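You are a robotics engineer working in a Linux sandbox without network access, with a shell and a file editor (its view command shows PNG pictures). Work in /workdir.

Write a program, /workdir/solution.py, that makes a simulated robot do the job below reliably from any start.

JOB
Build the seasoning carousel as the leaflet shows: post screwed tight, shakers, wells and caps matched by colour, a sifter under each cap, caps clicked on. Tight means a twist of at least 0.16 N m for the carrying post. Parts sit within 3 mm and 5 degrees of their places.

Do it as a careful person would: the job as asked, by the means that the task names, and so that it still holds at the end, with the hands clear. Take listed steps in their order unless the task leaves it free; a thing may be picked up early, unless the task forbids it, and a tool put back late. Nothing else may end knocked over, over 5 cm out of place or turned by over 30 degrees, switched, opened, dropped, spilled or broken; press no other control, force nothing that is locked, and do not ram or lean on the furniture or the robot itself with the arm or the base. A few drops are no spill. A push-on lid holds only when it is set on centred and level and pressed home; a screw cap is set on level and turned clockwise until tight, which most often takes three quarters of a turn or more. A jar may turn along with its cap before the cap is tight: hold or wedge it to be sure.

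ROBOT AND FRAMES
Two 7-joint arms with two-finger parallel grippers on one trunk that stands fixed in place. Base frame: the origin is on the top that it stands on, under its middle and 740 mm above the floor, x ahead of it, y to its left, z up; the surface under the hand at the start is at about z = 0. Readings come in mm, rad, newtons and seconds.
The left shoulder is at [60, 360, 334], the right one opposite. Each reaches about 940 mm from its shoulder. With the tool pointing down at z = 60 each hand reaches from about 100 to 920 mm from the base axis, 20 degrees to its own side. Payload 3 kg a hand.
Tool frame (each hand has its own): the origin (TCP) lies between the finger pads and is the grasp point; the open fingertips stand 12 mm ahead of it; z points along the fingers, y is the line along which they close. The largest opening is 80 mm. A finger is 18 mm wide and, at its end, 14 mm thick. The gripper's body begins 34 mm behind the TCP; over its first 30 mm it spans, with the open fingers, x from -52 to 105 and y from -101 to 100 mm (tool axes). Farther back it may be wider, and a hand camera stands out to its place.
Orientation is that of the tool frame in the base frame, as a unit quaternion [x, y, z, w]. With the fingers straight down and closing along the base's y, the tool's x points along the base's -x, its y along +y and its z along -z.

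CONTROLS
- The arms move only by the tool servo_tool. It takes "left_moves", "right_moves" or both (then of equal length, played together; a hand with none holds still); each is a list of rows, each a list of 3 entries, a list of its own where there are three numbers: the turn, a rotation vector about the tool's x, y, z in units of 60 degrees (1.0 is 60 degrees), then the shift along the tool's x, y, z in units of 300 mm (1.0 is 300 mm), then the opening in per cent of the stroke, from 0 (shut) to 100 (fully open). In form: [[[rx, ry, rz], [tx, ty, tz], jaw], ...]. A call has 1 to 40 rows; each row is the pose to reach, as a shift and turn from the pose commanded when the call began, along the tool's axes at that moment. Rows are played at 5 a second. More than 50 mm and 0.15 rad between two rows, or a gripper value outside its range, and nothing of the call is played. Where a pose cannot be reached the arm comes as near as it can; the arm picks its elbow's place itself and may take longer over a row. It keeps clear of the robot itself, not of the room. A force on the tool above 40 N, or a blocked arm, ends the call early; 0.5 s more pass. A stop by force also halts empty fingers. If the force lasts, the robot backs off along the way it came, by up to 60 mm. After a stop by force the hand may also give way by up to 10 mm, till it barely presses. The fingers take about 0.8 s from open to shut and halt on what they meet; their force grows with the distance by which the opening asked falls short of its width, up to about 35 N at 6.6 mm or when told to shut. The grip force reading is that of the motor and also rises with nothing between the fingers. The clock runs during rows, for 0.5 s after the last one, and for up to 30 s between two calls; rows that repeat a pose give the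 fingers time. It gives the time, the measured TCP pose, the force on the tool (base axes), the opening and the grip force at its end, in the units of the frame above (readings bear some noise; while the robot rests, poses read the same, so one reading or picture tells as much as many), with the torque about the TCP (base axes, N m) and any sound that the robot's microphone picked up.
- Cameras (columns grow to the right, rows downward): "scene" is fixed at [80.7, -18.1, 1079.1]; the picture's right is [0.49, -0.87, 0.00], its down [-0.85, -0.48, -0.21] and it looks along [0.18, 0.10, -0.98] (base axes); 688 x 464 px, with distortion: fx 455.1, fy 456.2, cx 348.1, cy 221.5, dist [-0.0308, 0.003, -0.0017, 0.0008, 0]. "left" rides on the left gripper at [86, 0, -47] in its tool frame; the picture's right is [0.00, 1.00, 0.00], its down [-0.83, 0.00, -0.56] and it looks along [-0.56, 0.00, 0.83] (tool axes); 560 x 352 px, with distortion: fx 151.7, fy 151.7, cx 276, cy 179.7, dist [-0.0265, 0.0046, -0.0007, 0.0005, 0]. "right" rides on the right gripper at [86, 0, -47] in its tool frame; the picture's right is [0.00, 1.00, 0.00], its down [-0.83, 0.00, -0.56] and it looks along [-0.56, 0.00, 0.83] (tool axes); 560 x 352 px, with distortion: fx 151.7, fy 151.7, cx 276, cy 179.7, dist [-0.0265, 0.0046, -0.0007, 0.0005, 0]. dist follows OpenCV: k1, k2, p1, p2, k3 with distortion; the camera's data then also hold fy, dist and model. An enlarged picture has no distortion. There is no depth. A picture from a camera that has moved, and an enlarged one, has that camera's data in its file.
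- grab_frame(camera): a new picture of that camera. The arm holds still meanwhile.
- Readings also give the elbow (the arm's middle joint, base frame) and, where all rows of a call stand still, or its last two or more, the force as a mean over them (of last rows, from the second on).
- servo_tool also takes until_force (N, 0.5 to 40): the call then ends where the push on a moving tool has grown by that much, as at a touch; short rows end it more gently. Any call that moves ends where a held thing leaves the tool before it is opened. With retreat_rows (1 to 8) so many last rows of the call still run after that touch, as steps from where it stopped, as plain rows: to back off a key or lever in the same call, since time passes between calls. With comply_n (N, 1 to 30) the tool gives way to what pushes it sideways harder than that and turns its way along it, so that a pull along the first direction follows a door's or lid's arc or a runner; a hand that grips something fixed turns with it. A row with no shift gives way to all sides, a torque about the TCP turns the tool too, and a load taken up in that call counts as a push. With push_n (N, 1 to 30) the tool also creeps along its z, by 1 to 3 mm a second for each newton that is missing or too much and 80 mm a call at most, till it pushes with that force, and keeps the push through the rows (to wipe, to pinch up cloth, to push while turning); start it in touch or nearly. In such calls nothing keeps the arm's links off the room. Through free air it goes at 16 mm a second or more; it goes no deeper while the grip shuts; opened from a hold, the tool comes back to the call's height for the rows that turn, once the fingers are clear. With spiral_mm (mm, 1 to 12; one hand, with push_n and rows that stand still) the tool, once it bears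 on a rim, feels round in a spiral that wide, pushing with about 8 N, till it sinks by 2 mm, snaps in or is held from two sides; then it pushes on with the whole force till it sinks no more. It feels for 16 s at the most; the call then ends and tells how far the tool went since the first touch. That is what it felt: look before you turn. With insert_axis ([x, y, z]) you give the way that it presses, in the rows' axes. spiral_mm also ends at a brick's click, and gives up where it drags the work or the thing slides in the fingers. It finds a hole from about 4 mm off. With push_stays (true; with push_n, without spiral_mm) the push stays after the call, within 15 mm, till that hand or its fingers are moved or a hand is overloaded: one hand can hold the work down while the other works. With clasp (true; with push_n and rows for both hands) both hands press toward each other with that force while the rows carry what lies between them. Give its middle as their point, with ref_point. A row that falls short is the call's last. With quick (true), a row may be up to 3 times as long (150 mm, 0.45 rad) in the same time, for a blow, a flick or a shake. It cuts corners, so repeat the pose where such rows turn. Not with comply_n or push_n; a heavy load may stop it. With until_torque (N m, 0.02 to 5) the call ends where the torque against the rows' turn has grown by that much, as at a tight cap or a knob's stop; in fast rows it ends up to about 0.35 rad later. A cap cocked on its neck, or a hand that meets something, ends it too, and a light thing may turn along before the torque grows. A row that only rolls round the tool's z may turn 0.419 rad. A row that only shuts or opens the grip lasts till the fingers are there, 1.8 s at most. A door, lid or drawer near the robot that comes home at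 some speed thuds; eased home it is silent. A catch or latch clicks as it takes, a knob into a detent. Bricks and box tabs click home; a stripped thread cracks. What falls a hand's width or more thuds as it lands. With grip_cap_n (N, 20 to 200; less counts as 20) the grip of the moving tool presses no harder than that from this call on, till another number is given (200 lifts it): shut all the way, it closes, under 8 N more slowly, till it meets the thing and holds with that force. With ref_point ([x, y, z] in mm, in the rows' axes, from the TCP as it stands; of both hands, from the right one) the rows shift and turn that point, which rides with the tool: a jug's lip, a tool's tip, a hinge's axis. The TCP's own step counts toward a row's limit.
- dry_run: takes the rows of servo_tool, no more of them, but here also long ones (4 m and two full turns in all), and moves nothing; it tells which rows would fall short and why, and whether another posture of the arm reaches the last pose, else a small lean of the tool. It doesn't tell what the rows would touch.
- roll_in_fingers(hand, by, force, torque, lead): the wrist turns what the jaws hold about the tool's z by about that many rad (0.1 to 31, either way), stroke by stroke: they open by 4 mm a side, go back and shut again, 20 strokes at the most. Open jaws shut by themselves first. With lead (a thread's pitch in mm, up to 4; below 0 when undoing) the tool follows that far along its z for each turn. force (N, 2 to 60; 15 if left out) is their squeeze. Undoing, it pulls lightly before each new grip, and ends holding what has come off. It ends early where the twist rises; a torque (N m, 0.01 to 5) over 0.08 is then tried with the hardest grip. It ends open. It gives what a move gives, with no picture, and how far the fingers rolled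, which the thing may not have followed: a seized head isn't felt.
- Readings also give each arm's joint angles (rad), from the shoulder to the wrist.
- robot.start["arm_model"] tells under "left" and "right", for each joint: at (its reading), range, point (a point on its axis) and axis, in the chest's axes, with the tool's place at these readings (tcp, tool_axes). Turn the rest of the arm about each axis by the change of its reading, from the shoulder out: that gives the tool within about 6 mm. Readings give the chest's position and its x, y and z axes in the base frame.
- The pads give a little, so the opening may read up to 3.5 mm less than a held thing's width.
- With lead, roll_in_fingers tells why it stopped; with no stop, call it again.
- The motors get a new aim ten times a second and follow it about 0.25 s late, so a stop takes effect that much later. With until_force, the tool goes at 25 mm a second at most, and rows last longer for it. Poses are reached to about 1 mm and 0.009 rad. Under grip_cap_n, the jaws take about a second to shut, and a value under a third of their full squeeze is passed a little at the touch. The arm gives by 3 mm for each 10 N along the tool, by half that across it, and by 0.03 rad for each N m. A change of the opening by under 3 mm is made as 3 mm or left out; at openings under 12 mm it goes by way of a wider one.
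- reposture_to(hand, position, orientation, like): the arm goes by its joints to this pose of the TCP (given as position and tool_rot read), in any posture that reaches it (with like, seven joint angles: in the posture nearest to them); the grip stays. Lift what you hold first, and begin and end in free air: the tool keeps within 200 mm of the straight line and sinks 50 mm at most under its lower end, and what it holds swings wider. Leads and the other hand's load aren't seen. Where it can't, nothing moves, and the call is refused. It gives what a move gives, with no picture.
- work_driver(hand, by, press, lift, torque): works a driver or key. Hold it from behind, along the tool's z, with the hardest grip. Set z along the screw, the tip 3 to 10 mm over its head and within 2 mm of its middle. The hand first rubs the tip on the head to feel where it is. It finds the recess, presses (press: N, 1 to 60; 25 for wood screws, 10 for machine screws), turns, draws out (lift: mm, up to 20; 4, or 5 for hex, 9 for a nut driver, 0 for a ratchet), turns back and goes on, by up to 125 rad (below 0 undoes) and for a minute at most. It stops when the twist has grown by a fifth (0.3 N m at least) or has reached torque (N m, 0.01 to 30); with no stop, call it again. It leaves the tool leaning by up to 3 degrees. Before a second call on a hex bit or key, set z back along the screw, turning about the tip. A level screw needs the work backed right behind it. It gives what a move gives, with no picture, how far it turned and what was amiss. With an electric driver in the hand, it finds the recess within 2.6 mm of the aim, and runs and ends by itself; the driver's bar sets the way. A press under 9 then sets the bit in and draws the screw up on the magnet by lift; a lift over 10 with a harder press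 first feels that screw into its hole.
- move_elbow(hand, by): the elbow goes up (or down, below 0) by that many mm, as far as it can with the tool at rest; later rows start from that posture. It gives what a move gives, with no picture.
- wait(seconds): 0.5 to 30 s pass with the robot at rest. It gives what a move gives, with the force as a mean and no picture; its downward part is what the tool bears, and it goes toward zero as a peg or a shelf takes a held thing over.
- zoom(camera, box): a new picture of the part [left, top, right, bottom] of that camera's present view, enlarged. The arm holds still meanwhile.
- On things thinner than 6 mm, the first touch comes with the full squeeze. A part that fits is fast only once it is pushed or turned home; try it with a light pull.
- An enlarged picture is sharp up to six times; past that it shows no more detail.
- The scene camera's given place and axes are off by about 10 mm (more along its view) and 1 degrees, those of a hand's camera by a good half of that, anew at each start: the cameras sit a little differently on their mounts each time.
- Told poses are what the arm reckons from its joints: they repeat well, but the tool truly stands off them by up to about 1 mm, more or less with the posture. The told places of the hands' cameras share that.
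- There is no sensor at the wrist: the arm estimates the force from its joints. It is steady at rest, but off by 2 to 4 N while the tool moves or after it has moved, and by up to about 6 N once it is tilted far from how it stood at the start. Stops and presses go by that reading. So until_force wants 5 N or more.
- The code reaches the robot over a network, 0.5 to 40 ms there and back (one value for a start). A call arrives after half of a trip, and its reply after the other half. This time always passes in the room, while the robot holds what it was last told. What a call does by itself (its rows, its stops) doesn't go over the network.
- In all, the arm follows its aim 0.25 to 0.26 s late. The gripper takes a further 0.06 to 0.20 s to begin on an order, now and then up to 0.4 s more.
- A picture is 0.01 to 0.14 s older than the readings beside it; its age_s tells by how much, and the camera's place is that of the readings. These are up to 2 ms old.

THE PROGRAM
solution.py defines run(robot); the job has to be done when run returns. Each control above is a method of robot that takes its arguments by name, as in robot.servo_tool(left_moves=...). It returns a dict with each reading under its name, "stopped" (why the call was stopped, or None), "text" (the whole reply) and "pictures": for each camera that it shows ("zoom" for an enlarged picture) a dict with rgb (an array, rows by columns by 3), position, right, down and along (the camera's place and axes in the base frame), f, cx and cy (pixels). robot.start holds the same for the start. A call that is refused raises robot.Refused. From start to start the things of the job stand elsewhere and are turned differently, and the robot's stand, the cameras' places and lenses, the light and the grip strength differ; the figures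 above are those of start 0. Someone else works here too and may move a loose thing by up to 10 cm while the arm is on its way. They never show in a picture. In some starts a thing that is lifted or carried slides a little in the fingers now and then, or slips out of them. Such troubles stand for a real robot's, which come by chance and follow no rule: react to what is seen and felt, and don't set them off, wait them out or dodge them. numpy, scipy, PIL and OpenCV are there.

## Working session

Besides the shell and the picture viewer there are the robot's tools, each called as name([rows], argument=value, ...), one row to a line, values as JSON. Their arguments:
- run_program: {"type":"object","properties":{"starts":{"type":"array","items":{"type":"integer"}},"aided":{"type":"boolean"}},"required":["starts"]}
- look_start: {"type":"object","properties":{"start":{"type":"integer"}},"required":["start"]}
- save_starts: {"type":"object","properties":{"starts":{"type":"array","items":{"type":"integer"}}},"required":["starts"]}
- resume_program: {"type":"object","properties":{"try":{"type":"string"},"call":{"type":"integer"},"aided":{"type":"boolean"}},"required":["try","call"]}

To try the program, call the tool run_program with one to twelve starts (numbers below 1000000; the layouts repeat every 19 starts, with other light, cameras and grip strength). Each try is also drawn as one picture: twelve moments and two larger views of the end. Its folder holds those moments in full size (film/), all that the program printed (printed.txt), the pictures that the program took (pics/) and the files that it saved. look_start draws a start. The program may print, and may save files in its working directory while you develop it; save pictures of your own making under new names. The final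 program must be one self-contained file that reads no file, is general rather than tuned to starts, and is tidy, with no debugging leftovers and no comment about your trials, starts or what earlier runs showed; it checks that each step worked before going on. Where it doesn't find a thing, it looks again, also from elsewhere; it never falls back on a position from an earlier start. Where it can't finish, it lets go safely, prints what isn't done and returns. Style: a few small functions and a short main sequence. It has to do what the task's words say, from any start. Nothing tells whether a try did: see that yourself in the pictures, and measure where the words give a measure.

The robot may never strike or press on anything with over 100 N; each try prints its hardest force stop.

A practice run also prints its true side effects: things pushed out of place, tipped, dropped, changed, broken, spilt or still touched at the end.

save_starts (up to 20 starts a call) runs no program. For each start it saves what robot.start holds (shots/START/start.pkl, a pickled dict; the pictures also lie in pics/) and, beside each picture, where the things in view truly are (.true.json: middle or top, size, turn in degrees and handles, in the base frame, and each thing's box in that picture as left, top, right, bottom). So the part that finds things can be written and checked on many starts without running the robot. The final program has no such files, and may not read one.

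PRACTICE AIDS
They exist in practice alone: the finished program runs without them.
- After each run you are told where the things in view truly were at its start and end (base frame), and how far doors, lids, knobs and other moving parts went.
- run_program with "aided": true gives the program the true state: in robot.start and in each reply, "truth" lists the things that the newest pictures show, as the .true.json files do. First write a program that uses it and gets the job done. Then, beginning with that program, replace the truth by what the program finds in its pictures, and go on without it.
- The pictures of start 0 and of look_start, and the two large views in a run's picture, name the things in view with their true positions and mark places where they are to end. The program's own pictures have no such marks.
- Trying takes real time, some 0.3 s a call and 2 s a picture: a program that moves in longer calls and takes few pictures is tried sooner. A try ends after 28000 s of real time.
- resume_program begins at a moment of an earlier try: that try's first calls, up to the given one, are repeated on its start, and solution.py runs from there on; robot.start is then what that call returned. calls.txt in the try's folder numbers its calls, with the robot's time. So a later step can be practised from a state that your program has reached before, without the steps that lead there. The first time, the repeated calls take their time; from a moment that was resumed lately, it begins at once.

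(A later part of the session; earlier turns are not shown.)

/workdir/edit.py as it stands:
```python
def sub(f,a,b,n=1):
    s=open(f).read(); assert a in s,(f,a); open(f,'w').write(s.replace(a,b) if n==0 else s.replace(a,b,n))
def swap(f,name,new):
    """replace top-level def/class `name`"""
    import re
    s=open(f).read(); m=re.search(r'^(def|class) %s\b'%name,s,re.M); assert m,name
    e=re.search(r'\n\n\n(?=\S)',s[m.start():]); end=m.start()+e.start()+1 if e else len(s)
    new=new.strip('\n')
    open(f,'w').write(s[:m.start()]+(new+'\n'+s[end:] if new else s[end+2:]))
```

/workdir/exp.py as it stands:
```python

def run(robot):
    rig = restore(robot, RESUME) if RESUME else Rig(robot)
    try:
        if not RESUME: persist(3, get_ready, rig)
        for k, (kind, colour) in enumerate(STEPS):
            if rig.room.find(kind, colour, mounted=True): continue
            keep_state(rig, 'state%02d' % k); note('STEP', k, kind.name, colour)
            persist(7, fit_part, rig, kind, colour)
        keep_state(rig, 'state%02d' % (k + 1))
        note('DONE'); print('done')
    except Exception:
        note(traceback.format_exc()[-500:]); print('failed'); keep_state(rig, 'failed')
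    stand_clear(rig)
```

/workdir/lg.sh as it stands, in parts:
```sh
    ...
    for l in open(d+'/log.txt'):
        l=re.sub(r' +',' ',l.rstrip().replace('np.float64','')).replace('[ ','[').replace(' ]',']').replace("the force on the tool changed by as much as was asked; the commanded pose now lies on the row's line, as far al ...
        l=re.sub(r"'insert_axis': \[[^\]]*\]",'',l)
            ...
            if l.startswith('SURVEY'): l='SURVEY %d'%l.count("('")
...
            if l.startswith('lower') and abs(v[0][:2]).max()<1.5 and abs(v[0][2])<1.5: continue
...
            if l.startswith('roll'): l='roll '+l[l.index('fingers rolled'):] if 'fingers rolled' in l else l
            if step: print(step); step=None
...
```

run_program(starts=[114,117,118,121,122,123])

```text
start 114: the program ran to its end; ended at 1369 s after 806 calls; force stops 1, the hardest at 40 N; side effects: none; picture: runs/028_start114/film.png
truly, at the start (base frame, mm): thrust bearing middle [306.0, -245.0, 5.0], turned -78.0 degrees; turntable middle [380.0, -25.0, 15.0], turned -70.0 degrees; salt shaker middle [410.0, 364.0, 34.0], turned -75.0 degrees; sifter middle [116.0, 247.0, 8.0], turned -111.0 degrees; sugar shaker middle [315.0, 650.0, 34.0], turned -108.0 degrees; sifter middle [188.0, 262.0, 8.0], turned -74.0 degrees; chilli shaker middle [294.0, 331.0, 34.0], turned -97.0 degrees; sifter middle [167.0, 460.0, 8.0], turned -95.0 degrees; pepper shaker middle [370.0, 579.0, 34.0], turned -92.0 degrees; sifter middle [300.0, 541.0, 8.0], turned -82.0 degrees; cumin shaker middle [292.0, 442.0, 34.0], turned -85.0 degrees; sifter middle [99.0, 620.0, 8.0], turned -94.0 degrees; carrying post middle [390.0, -247.0, 54.0], turned -66.0 degrees; shaker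 cap middle [123.0, -189.0, 11.0], turned -85.0 degrees; shaker cap middle [128.0, 101.0, 11.0], turned -90.0 degrees; shaker cap middle [132.0, -7.0, 11.0], turned -95.0 degrees
truly, at the end (base frame, mm): turntable middle [300.0, 189.0, 40.0], turned -57.0 degrees; salt shaker middle [244.0, 151.0, 67.0], turned -141.0 degrees; sugar shaker middle [318.0, 125.0, 67.0], turned 163.0 degrees; chilli shaker middle [367.0, 185.0, 67.0], turned -118.0 degrees; pepper shaker middle [324.0, 251.0, 67.0], turned -163.0 degrees; cumin shaker middle [248.0, 231.0, 67.0], turned 112.0 degrees; carrying post middle [300.0, 189.0, 110.0], turned -30.0 degrees; shaker cap middle [244.0, 151.0, 101.0], turned 163.0 degrees; shaker cap middle [318.0, 125.0, 101.0], turned 180.0 degrees; shaker cap middle [367.0, 185.0, 101.0], turned -164.0 degrees; shaker cap middle [324.0, 251.0, 101.0], turned -130.0 degrees; shaker cap middle [248.0, 231.0, 101.0], turned 44.0 degrees
done

start 117: the program ran to its end; ended at 1216 s after 738 calls; force stops 0; side effects: none; picture: runs/028_start117/film.png
truly, at the start (base frame, mm): thrust bearing middle [304.0, -222.0, 5.0], turned -112.0 degrees; turntable middle [453.0, -34.0, 15.0], turned -83.0 degrees; salt shaker middle [414.0, 453.0, 34.0], turned -78.0 degrees; sifter middle [167.0, 267.0, 8.0], turned -118.0 degrees; sugar shaker middle [402.0, 667.0, 34.0], turned -61.0 degrees; sifter middle [212.0, 342.0, 8.0], turned -105.0 degrees; chilli shaker middle [370.0, 318.0, 34.0], turned -130.0 degrees; pepper shaker middle [447.0, 530.0, 34.0], turned -124.0 degrees; cumin shaker middle [291.0, 446.0, 34.0], turned -97.0 degrees; sifter middle [270.0, 556.0, 8.0], turned -86.0 degrees; carrying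 post middle [291.0, -80.0, 54.0], turned -72.0 degrees; shaker cap middle [178.0, -171.0, 11.0], turned -105.0 degrees; shaker cap middle [132.0, 192.0, 11.0], turned -66.0 degrees; shaker cap middle [258.0, 36.0, 11.0], turned -87.0 degrees; shaker cap middle [208.0, -247.0, 11.0], turned -89.0 degrees; shaker cap middle [143.0, -30.0, 11.0], turned -92.0 degrees
truly, at the end (base frame, mm): turntable middle [301.0, 190.0, 40.0], turned -47.0 degrees; salt shaker middle [252.0, 144.0, 67.0], turned 154.0 degrees; sugar shaker middle [329.0, 130.0, 67.0], turned -122.0 degrees; chilli shaker middle [367.0, 198.0, 67.0], turned -108.0 degrees; pepper shaker middle [315.0, 256.0, 67.0], turned -175.0 degrees; cumin shaker middle [243.0, 224.0, 67.0], turned 66.0 degrees; carrying post middle [301.0, 190.0, 110.0], turned -40.0 degrees; shaker cap middle [252.0, 144.0, 101.0], turned 173.0 degrees; shaker cap middle [329.0, 130.0, 101.0], turned -60.0 degrees; shaker cap middle [367.0, 198.0, 101.0], turned -89.0 degrees; shaker cap middle [315.0, 256.0, 101.0], turned -83.0 degrees; shaker cap middle [243.0, 224.0, 101.0], turned 162.0 degrees
done

start 118: the program ran to its end; ended at 1288 s after 759 calls; force stops 0; side effects: none; picture: runs/028_start118/film.png
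truly, at the start (base frame, mm): thrust bearing middle [309.0, -220.0, 5.0], turned -103.0 degrees; turntable middle [380.0, -25.0, 15.0], turned -70.0 degrees; salt shaker middle [351.0, 462.0, 34.0], turned -91.0 degrees; sifter middle [158.0, 218.0, 8.0], turned -106.0 degrees; sugar shaker middle [386.0, 543.0, 34.0], turned -100.0 degrees; sifter middle [206.0, 398.0, 8.0], turned -102.0 degrees; chilli shaker middle [354.0, 312.0, 34.0], turned -67.0 degrees; sifter middle [222.0, 470.0, 8.0], turned -102.0 degrees; pepper shaker middle [308.0, 579.0, 34.0], turned -102.0 degrees; sifter middle [108.0, 475.0, 8.0], turned -58.0 degrees; cumin shaker middle [366.0, 390.0, 34.0], turned -98.0 degrees; sifter middle [190.0, 589.0, 8.0], turned -63.0 degrees; carrying post middle [496.0, -189.0, 54.0], turned -122.0 degrees; shaker cap middle [139.0, -124.0, 11.0], turned -80.0 degrees; shaker cap middle [178.0, 126.0, 11.0], turned -97.0 degrees; shaker cap middle [105.0, 64.0, 11.0], turned -84.0 degrees
truly, at the end (base frame, mm): turntable middle [300.0, 189.0, 40.0], turned -52.0 degrees; salt shaker middle [249.0, 147.0, 67.0], turned 140.0 degrees; sugar shaker middle [324.0, 126.0, 67.0], turned -148.0 degrees; chilli shaker middle [367.0, 191.0, 67.0], turned -63.0 degrees; pepper shaker middle [319.0, 253.0, 67.0], turned -159.0 degrees; cumin shaker middle [244.0, 226.0, 67.0], turned 103.0 degrees; carrying post middle [300.0, 189.0, 110.0], turned -40.0 degrees; shaker cap middle [249.0, 147.0, 101.0], turned -156.0 degrees; shaker cap middle [324.0, 126.0, 101.0], turned -113.0 degrees; shaker cap middle [367.0, 191.0, 101.0], turned -107.0 degrees; shaker cap middle [319.0, 253.0, 101.0], turned -140.0 degrees; shaker cap middle [244.0, 226.0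, 101.0], turned 16.0 degrees
done

start 121: the program ran to its end; ended at 1392 s after 819 calls; force stops 0; side effects: none; picture: runs/028_start121/film.png
truly, at the start (base frame, mm): thrust bearing middle [343.0, -229.0, 5.0], turned -97.0 degrees; turntable middle [395.0, -26.0, 15.0], turned -68.0 degrees; salt shaker middle [298.0, 485.0, 34.0], turned -84.0 degrees; sifter middle [165.0, 284.0, 8.0], turned -106.0 degrees; sugar shaker middle [420.0, 660.0, 34.0], turned -84.0 degrees; sifter middle [222.0, 380.0, 8.0], turned -66.0 degrees; chilli shaker middle [398.0, 316.0, 34.0], turned -87.0 degrees; sifter middle [196.0, 449.0, 8.0], turned -78.0 degrees; pepper shaker middle [399.0, 571.0, 34.0], turned -115.0 degrees; sifter middle [151.0, 535.0, 8.0], turned -107.0 degrees; cumin shaker middle [354.0, 395.0, 34.0], turned -68.0 degrees; sifter middle [349.0, 648.0, 8.0], turned -89.0 degrees; carrying post middle [461.0, -206.0, 54.0], turned -69.0 degrees; shaker cap middle [150.0, -83.0, 11.0], turned -73.0 degrees; shaker cap middle [165.0, 203.0, 11.0], turned -127.0 degrees; shaker cap middle [189.0, 19.0, 11.0], turned -66.0 degrees
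truly, at the end (base frame, mm): turntable middle [300.0, 190.0, 40.0], turned -45.0 degrees; salt shaker middle [253.0, 143.0, 67.0], turned -156.0 degrees; sugar shaker middle [331.0, 131.0, 67.0], turned -114.0 degrees; chilli shaker middle [366.0, 201.0, 67.0], turned 33.0 degrees; pepper shaker middle [311.0, 256.0, 67.0], turned -152.0 degrees; cumin shaker middle [240.0, 220.0, 67.0], turned 172.0 degrees; sifter middle [241.0, 219.0, 101.0], turned -75.0 degrees; carrying post middle [300.0, 190.0, 110.0], turned -108.0 degrees; shaker cap middle [253.0, 143.0, 101.0], turned 163.0 degrees; shaker cap middle [331.0, 131.0, 101.0], turned -112.0 degrees; shaker cap middle [366.0, 201.0, 101.0], turned -110.0 degrees; shaker cap middle [311.0, 256.0, 101.0], turned -50.0 degrees; shaker cap middle [240.0, 220.0, 101.0], turned -119.0 degrees
done

start 122: the program ran to its end; ended at 1271 s after 760 calls; force stops 0; side effects: none; picture: runs/028_start122/film.png
truly, at the start (base frame, mm): thrust bearing middle [314.0, -239.0, 5.0], turned -55.0 degrees; turntable middle [380.0, -25.0, 15.0], turned -70.0 degrees; salt shaker middle [401.0, 504.0, 34.0], turned -118.0 degrees; sifter middle [147.0, 261.0, 8.0], turned -113.0 degrees; sugar shaker middle [311.0, 665.0, 34.0], turned -95.0 degrees; sifter middle [322.0, 348.0, 8.0], turned -124.0 degrees; chilli shaker middle [432.0, 294.0, 34.0], turned -89.0 degrees; sifter middle [192.0, 461.0, 8.0], turned -89.0 degrees; pepper shaker middle [287.0, 590.0, 34.0], turned -85.0 degrees; sifter middle [217.0, 530.0, 8.0], turned -101.0 degrees; cumin shaker middle [318.0, 440.0, 34.0], turned -111.0 degrees; sifter middle [131.0, 558.0, 8.0], turned -121.0 degrees; carrying post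 middle [459.0, -207.0, 54.0], turned -88.0 degrees; shaker cap middle [104.0, -80.0, 11.0], turned -83.0 degrees; shaker cap middle [138.0, 132.0, 11.0], turned -109.0 degrees; shaker cap middle [159.0, 48.0, 11.0], turned -73.0 degrees
truly, at the end (base frame, mm): turntable middle [300.0, 189.0, 40.0], turned -33.0 degrees; salt shaker middle [264.0, 132.0, 67.0], turned 154.0 degrees; sugar shaker middle [343.0, 138.0, 67.0], turned -171.0 degrees; sifter middle [264.0, 133.0, 101.0], turned 145.0 degrees; chilli shaker middle [363.0, 214.0, 67.0], turned -88.0 degrees; pepper shaker middle [297.0, 256.0, 67.0], turned 6.0 degrees; cumin shaker middle [234.0, 207.0, 67.0], turned 159.0 degrees; carrying post middle [300.0, 189.0, 110.0], turned -31.0 degrees; shaker cap middle [264.0, 132.0, 101.0], turned -113.0 degrees; shaker cap middle [343.0, 138.0, 101.0], turned -149.0 degrees; shaker cap middle [363.0, 214.0, 101.0], turned -173.0 degrees; shaker cap middle [297.0, 256.0, 101.0], turned -51.0 degrees; shaker cap middle [234.0, 207.0, 101.0], turned 103.0 degrees
done

start 123: the program ran to its end; ended at 1284 s after 770 calls; force stops 0; side effects: none; picture: runs/028_start123/film.png
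truly, at the start (base frame, mm): thrust bearing middle [306.0, -612.0, 5.0], turned -94.0 degrees; turntable middle [426.0, -457.0, 15.0], turned -90.0 degrees; salt shaker middle [344.0, 81.0, 34.0], turned -99.0 degrees; sifter middle [168.0, -181.0, 8.0], turned -93.0 degrees; sugar shaker middle [424.0, 227.0, 34.0], turned -107.0 degrees; sifter middle [203.0, -21.0, 8.0], turned -59.0 degrees; chilli shaker middle [316.0, -74.0, 34.0], turned -86.0 degrees; sifter middle [114.0, 58.0, 8.0], turned -78.0 degrees; pepper shaker middle [345.0, 182.0, 34.0], turned -71.0 degrees; sifter middle [135.0, 138.0, 8.0], turned -68.0 degrees; cumin shaker middle [296.0, 10.0, 34.0], turned -79.0 degrees; sifter middle [239.0, 101.0, 8.0], turned -73.0 degrees; carrying post middle [413.0, -612.0, 54.0], turned -97.0 degrees; shaker cap middle [217.0, -331.0, 11.0], turned -111.0 degrees; shaker cap middle [283.0, -416.0, 11.0], turned -91.0 degrees; leaflet middle [507.0, -47.0, 133.0], turned -87.0 degrees
truly, at the end (base frame, mm): turntable middle [299.0, -211.0, 40.0], turned -47.0 degrees; salt shaker middle [250.0, -256.0, 67.0], turned 162.0 degrees; sugar shaker middle [327.0, -271.0, 67.0], turned 172.0 degrees; chilli shaker middle [365.0, -202.0, 67.0], turned 40.0 degrees; pepper shaker middle [313.0, -145.0, 67.0], turned 101.0 degrees; cumin shaker middle [241.0, -177.0, 67.0], turned -51.0 degrees; carrying post middle [298.0, -210.0, 110.0], turned -45.0 degrees; shaker cap middle [250.0, -256.0, 101.0], turned -80.0 degrees; shaker cap middle [327.0, -271.0, 101.0], turned 158.0 degrees; shaker cap middle [365.0, -202.0, 101.0], turned -61.0 degrees; shaker cap middle [313.0, -145.0, 101.0], turned 38.0 degrees; shaker cap middle [241.0, -177.0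, 101.0], turned 59.0 degrees
done
```

```bash
cd /workdir; python - <<'E'
from edit import *
sub('lg.sh',"            if l.startswith('roll')","            if l.startswith('snap') or l.startswith('roll') and ('torque asked' in l or 'stopped' not in l) or l.startswith('lower') and step and 'post' in step and v[0][2]<7 and abs(v[0][:2]).max()<1.5: continue\n            if l.startswith('roll')")
sub('lg.sh',"< 3.5: continue" if 0 else "<3.5: continue\n            if l.startswith('servo_tool') and l.endswith","<9: continue\n            if l.startswith('servo_tool') and l.endswith")
sub('lg.sh',"q>0.35 and abs(v[1]).max()<3.5","q>0.3 and abs(v[1]).max()<6")
E
./lg.sh 028 200
```

```text
== 028_start114
85 STEP 0 bearing
102 SURVEY 18
126 lower [0.4 0.5 32.1] w 49.6
129 servo_tool left {'push_n': 8, 'spiral_mm': 3, } [300.6 192. 31.3] F [-1.2 1.1 -0.9] w 49.6 the left tool went since the first touch: [0.3, 1.2, -2.6] | stops so far: 1, the hardest at 40 N | stopped iTraceback (most recent call last):
  File "/workdir/./lg.sh", line 21, in <module>
    if l.startswith('hold') and q>0.35 and abs(v[0][:3]).max()<2 and abs(v[0][3])<3: continue
                                ^^^^^^
TypeError: '>' not supported between instances of 'NoneType' and 'float'
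```

```bash
cd /workdir; sed -i "s/if l.startswith('hold') and q>0.35/if l.startswith('hold') and q and q>0.35/" lg.sh; ./lg.sh 028 230; awk '$1>=102 && $1<=140' runs/028_start114/log.txt | sed 's/  */ /g; s/np.float64//g' | grep -v SURVEY | cut -c1-600
```

```text
== 028_start114
85 STEP 0 bearing
102 SURVEY 18
126 lower [0.4 0.5 32.1] w 49.6
129 servo_tool left {'push_n': 8, 'spiral_mm': 3, } [300.6 192. 31.3] F [-1.2 1.1 -0.9] w 49.6 the left tool went since the first touch: [0.3, 1.2, -2.6] | stops so far: 1, the hardest at 40 N | stopped in row 3 (left hand): the force
558 STEP 12 sifter green
585 hold sifter [0. 0. 0. 0.] at [248.9 231.7 92.9] q -0.08 #105
587 !! fit_part the sifter lies askew in the fingers
631 STEP 13 cap blue
661 servo_tool left {} [243.3 152.2 110.4] F [-3.6 -0.7 16.9] w 49.2 heard: snap | stops so far: 1, the hardest at 40 N
665 STEP 14 cap yellow
700 servo_tool right {} [318.3 124.2 109.1] F [0.4 -4.4 17.5] w 49.2 heard: snap | stops so far: 1, the hardest at 40 N
704 STEP 15 cap red
735 servo_tool right {} [368.8 186. 109.5] F [5.1 -0.6 16.8] w 49.2 heard: snap | stops so far: 1, the hardest at 40 N
739 STEP 16 cap black
763 lower [-0.2 0.5 16.] w 48.8
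764 servo_tool left {'push_n': 8, 'spiral_mm': 3, } [322. 251.4 111.6] F [-0.2 2.1 10.2] w 48.8 the left tool went since the first touch: [-0.3, -0.2, -0.8] | stops so far: 1, the hardest at 40 N
766 servo_tool left {} [322.1 251.9 110.6] F [-0.3 3.4 14.5] w 48.8 heard: snap | stops so far: 1, the hardest at 40 N
770 STEP 17 cap green
794 lower [-0.2 1.8 -0.7] w 49.2
799 servo_tool right {} [246.2 232.4 107.9] F [-6. 2.1 15.] w 49.2 heard: snap | stops so far: 1, the hardest at 40 N
803 DONE
== 028_start117
86 STEP 0 bearing
102 SURVEY 18
129 STEP 1 turntable
196 lower [-1.2 0.4 29.2] w 33.8
199 servo_tool right {'push_n': 8, 'spiral_mm': 3, } [299.8 189.6 47.9] F [0.4 -0.8 -1.] w 33.8 the right tool went since the first touch: [0.1, -1.6, -28.8] | stopped in row 3 (right hand): it sank and bears again, or is held from tw
694 STEP 17 cap green
734 DONE
== 028_start118
86 STEP 0 bearing
103 SURVEY 18
517 STEP 12 sifter green
536 REFUSED reposture_to was refused: it found no way there; nothing moved
536 !! fit_part no clear way for the left arm
582 STEP 13 cap blue
607 lower [0.2 -0.3 10.] w 49.0
608 servo_tool left {'push_n': 8, 'spiral_mm': 3, } [248.5 150. 112.] F [-2.9 0. 8.5] w 49.0 the left tool went since the first touch: [3.8, -1.4, 0.0]
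688 STEP 16 cap black
713 lower [0.2 0.5 14.9] w 48.8
714 servo_tool left {'push_n': 8, 'spiral_mm': 3, } [317.7 252.2 111.1] F [2.4 3.4 8.6] w 48.8 the left tool went since the first touch: [-0.1, -1.3, -0.4]
722 STEP 17 cap green
756 DONE
== 028_start121
85 STEP 0 bearing
101 SURVEY 18
218 STEP 2 post
242 lower [0.1 0. 11.3] w 32.0
246 hold post [-2.1 0.5 -7. 1.] at [301.1 189. 55.8] q 0.81 #29
249 STEP 3 shaker blue
263 !! locate blue shaker [298.34 485.02 0.] q 0.03 #32
264 !! fit_part the blue shaker is not where it was
278 SURVEY 15
458 STEP 9 sifter yellow
511 lower [1.5 0.2 0.5] w 39.6
581 STEP 12 sifter green
606 hold sifter [0. 0. 0. 0.] at [243.4 229.3 92.6] q 0.12 #106
608 !! fit_part the sifter lies askew in the fingers
655 STEP 13 cap blue
678 lower [-0. -0.3 10.1] w 48.6
679 servo_tool right {'push_n': 8, 'spiral_mm': 3, } [249.6 143.4 110.2] F [-1.4 -3.4 6.3] w 48.6 the right tool went since the first touch: [3.0, -6.9, -1.0]
778 STEP 17 cap green
814 DONE
== 028_start122
86 STEP 0 bearing
102 SURVEY 18
208 STEP 3 shaker blue
222 !! locate blue shaker [400.82 504.34 0.] q 0.06 #27
223 !! fit_part the blue shaker is not where it was
240 SURVEY 15
426 STEP 9 sifter yellow
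450 lower [1.6 -0.6 -0.1] w 39.1
717 STEP 17 cap green
754 DONE
== 028_start123
84 STEP 0 bearing
100 SURVEY 18
433 STEP 10 sifter red
457 lower [0.4 0. 2.5] w 39.1
460 servo_tool right {'push_n': 8, 'spiral_mm': 3, } [367.6 -208.8 116.] F [-3.2 -1.7 9.5] w 39.1 the right tool went since the first touch: [1.1, -0.1, -2.0]
468 !! fit_part the sifter does not sit in its seat
488 lower [1.6 1.2 -0.8] w 39.6
495 STEP 11 sifter black
505 !! locate sifter [113.91 58.3 0.] q 0.06 #91
506 !! fit_part the sifter is not where it was
525 SURVEY 7
644 STEP 14 cap yellow
670 lower [0.4 -0.1 10.3] w 49.3
671 servo_tool right {'push_n': 8, 'spiral_mm': 3, } [326.5 -271.2 110.8] F [-0.1 -2.7 7.6] w 49.3 the right tool went since the first touch: [6.7, 0.7, -1.1]
737 STEP 17 cap green
759 lower [-0.5 -0.6 9.6] w 49.3
760 servo_tool right {'push_n': 8, 'spiral_mm': 3, } [239.5 -177.1 110.6] F [-1.5 -0.8 8.8] w 49.3 the right tool went since the first touch: [-0.1, 1.0, -1.0]
767 DONE
 102 132 PLAN bearing [ 306. -248. 0.] -> [300. 189. 23.] left 30 cost 2.4 4.5s
 108 155 loc bearing [ 306.4 -245.6 0.2] d [0.4 2.4 0.2] q 0.97 #1
 111 160 loc bearing [ 306.4 -245.8 0.1] d [-0. -0.2 0.1] q 0.86 #2
 115 166 ref bearing 53 #3
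 122 176 loc foot [300.1 189.5 0.2] d [-0.2 0. 0.2] q 0.45 #4
 124 177 hold bearing [0. 0. 0. 0.] at [305.4 152.4 150.1] q 0.84 #5 
 126 184 lower [ 0.4 0.5 32.1] w 49.6
 128 186 hold bearing [0. 0. 0. 0.] at [300.6 190. 55.1] q 0.77 #6 
 129 197 servo_tool left {'push_n': 8, 'spiral_mm': 3, 'insert_axis': [-0.5009785636066344, 0.0008700565536759741, 0.8654592548515654]} [300.6 192. 31.3] F [-1.2 1.1 -0.9] T [-0.17 -0.25 0.11] w 49.6 the left tool went since the first touch: [0.3, 1.2, -2.6] | stops so far: 1, the hardest at 40 N | stopped in row 3 (left hand): the force on the tool passed its limit at 40 N (the readings are from after the stop); the commanded pose is now the measured one
 131 198 hold bearing [0. 0. 0. 0.] at [300.6 192. 14.9] q 0.78 #7 
 132 200 servo_tool left {} [300.5 192.1 31.3] F [-1.4 1.7 -0.2] T [-0.21 -0.25 0.1 ] w 61.8 stops so far: 1, the hardest at 40 N
 133 202 servo_tool left {} [300.1 192.5 101.3] F [ 0.3 0.7 -1.3] T [-0.15 -0.03 0.21] w 61.8 stops so far: 1, the hardest at 40 N
 134 204 servo_tool left {} [305.3 152.1 166.2] F [-0.8 1.9 -0.8] T [-0.21 -0.17 0.2 ] w 61.8 stops so far: 1, the hardest at 40 N
 136 205 loc bearing [301.2 189.9 16.3] d [ 0.8 -2.2 0.3] q 0.90 #8
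 136 205 STEP 1 turntable 
 137 206 servo_tool left {} [305.4 152.3 165.9] F [-0.8 1.8 -0.8] T [-0.22 -0.18 0.2 ] w 79.5 stops so far: 1, the hardest at 40 N
 137 206 PLAN sifter [187. 260. 0.] -> [220. 32. 0.] right -15 cost 1.6 0.9s
```

```bash
cd /workdir && ls && wc -l src/*.py && cat build.sh && cat lg.sh
```

```text
__pycache__
build.sh
dev.py
devlib.py
edit.py
exp.py
exp_full.py
exphead.py
kin0.py
lg.sh
mont.py
ovm.sh
pics
runs
shots
sim.py
simall.sh
solution.py
src
start0
tmp
  163 src/a_kin.py
  124 src/b_room.py
  205 src/c_rig.py
  176 src/d_sight.py
  114 src/e_parts.py
  195 src/f_survey.py
  126 src/g_close.py
  160 src/h_plan.py
  255 src/i_hands.py
   43 src/j_steps.py
   14 src/z_main.py
 1575 total
#!/bin/sh
cd /workdir
if [ "$1" = final ]; then cat src/[a-z]_*.py > solution.py
else
  cat src/[a-y]_*.py exphead.py > solution.py
  if [ -n "$1" ]; then python -c "
import base64,pickle
b=open('$1','rb').read(); print('import base64; RESUME = pickle.loads(base64.b64decode(%r))' % base64.b64encode(b))" >> solution.py
  python -c "import pickle; print('resume at call', pickle.load(open('$1','rb'))['calls'])"
  else echo "RESUME = None" >> solution.py; fi
  cat exp.py >> solution.py
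fi
python -m py_compile solution.py
#!/usr/bin/env python
"""lg.sh run [width] [all]: the log without the routine lines"""
import sys,glob,re
import numpy as np
w=int(sys.argv[2]) if len(sys.argv)>2 else 200; everything=len(sys.argv)>3
for d in sorted(glob.glob('/workdir/runs/%s*'%sys.argv[1])):
    print('==',d.split('/')[-1]); step=None
    for l in open(d+'/log.txt'):
        l=re.sub(r' +',' ',l.rstrip().replace('np.float64','')).replace('[ ','[').replace(' ]',']').replace("the force on the tool changed by as much as was asked; the commanded pose now lies on the row's line, as far along as the tool got",'TOUCH')
        l=re.sub(r"'insert_axis': \[[^\]]*\]",'',l)
        m=re.match(r' ?(\d+) (\d+) (.*)',l)
        if not m:
            if 'Error' in l or 'Trouble:' in l or 'Lost:' in l or everything and not re.match(r' *[~^]',l): print(l[:w])
            continue
        n,t,l=m.groups(); v=[np.array(x.split(),float) for x in re.findall(r'\[([-\d. e+]+)\]',l)]; q=re.search(r' q ([\d.]+)',l); q=q and float(q.group(1))
        if not everything:
            if l.startswith('STEP'): step=n+' '+l; continue
            if l.startswith(('CAL','ref')) or l.startswith('PLAN') and 'None' in l: continue
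            if l.startswith('SURVEY'): l='SURVEY %d'%l.count("('")
            if l.startswith('loc') and q>0.3 and abs(v[1]).max()<6 and abs(v[1][2])<1.2: continue
            if l.startswith('hold') and q and q>0.35 and abs(v[0][:3]).max()<2 and abs(v[0][3])<3: continue
            if l.startswith('lower') and abs(v[0][:2]).max()<1.5 and abs(v[0][2])<1.5: continue
            if l.startswith('PLAN') and 'None' not in l and float(re.search(r'cost ([\d.]+)',l).group(1))<9: continue
            if l.startswith('servo_tool') and l.endswith('heard: snap') and ' {} ' in l: l='snap '+re.search(r'F \[[^]]*\]',l).group(0)
            l=re.sub(r'T \[[^]]*\] ','',l)
            if l.startswith('servo_tool') and re.search(r'w [\d.]+ stops so far: \d+, the hardest at \d+ N$',l): continue
            if l.startswith('snap') or l.startswith('roll') and ('torque asked' in l or 'stopped' not in l) or l.startswith('lower') and step and 'post' in step and v[0][2]<7 and abs(v[0][:2]).max()<1.5: continue
            if l.startswith('roll'): l='roll '+l[l.index('fingers rolled'):] if 'fingers rolled' in l else l
            if step: print(step); step=None
        print(n,l[:w])
```

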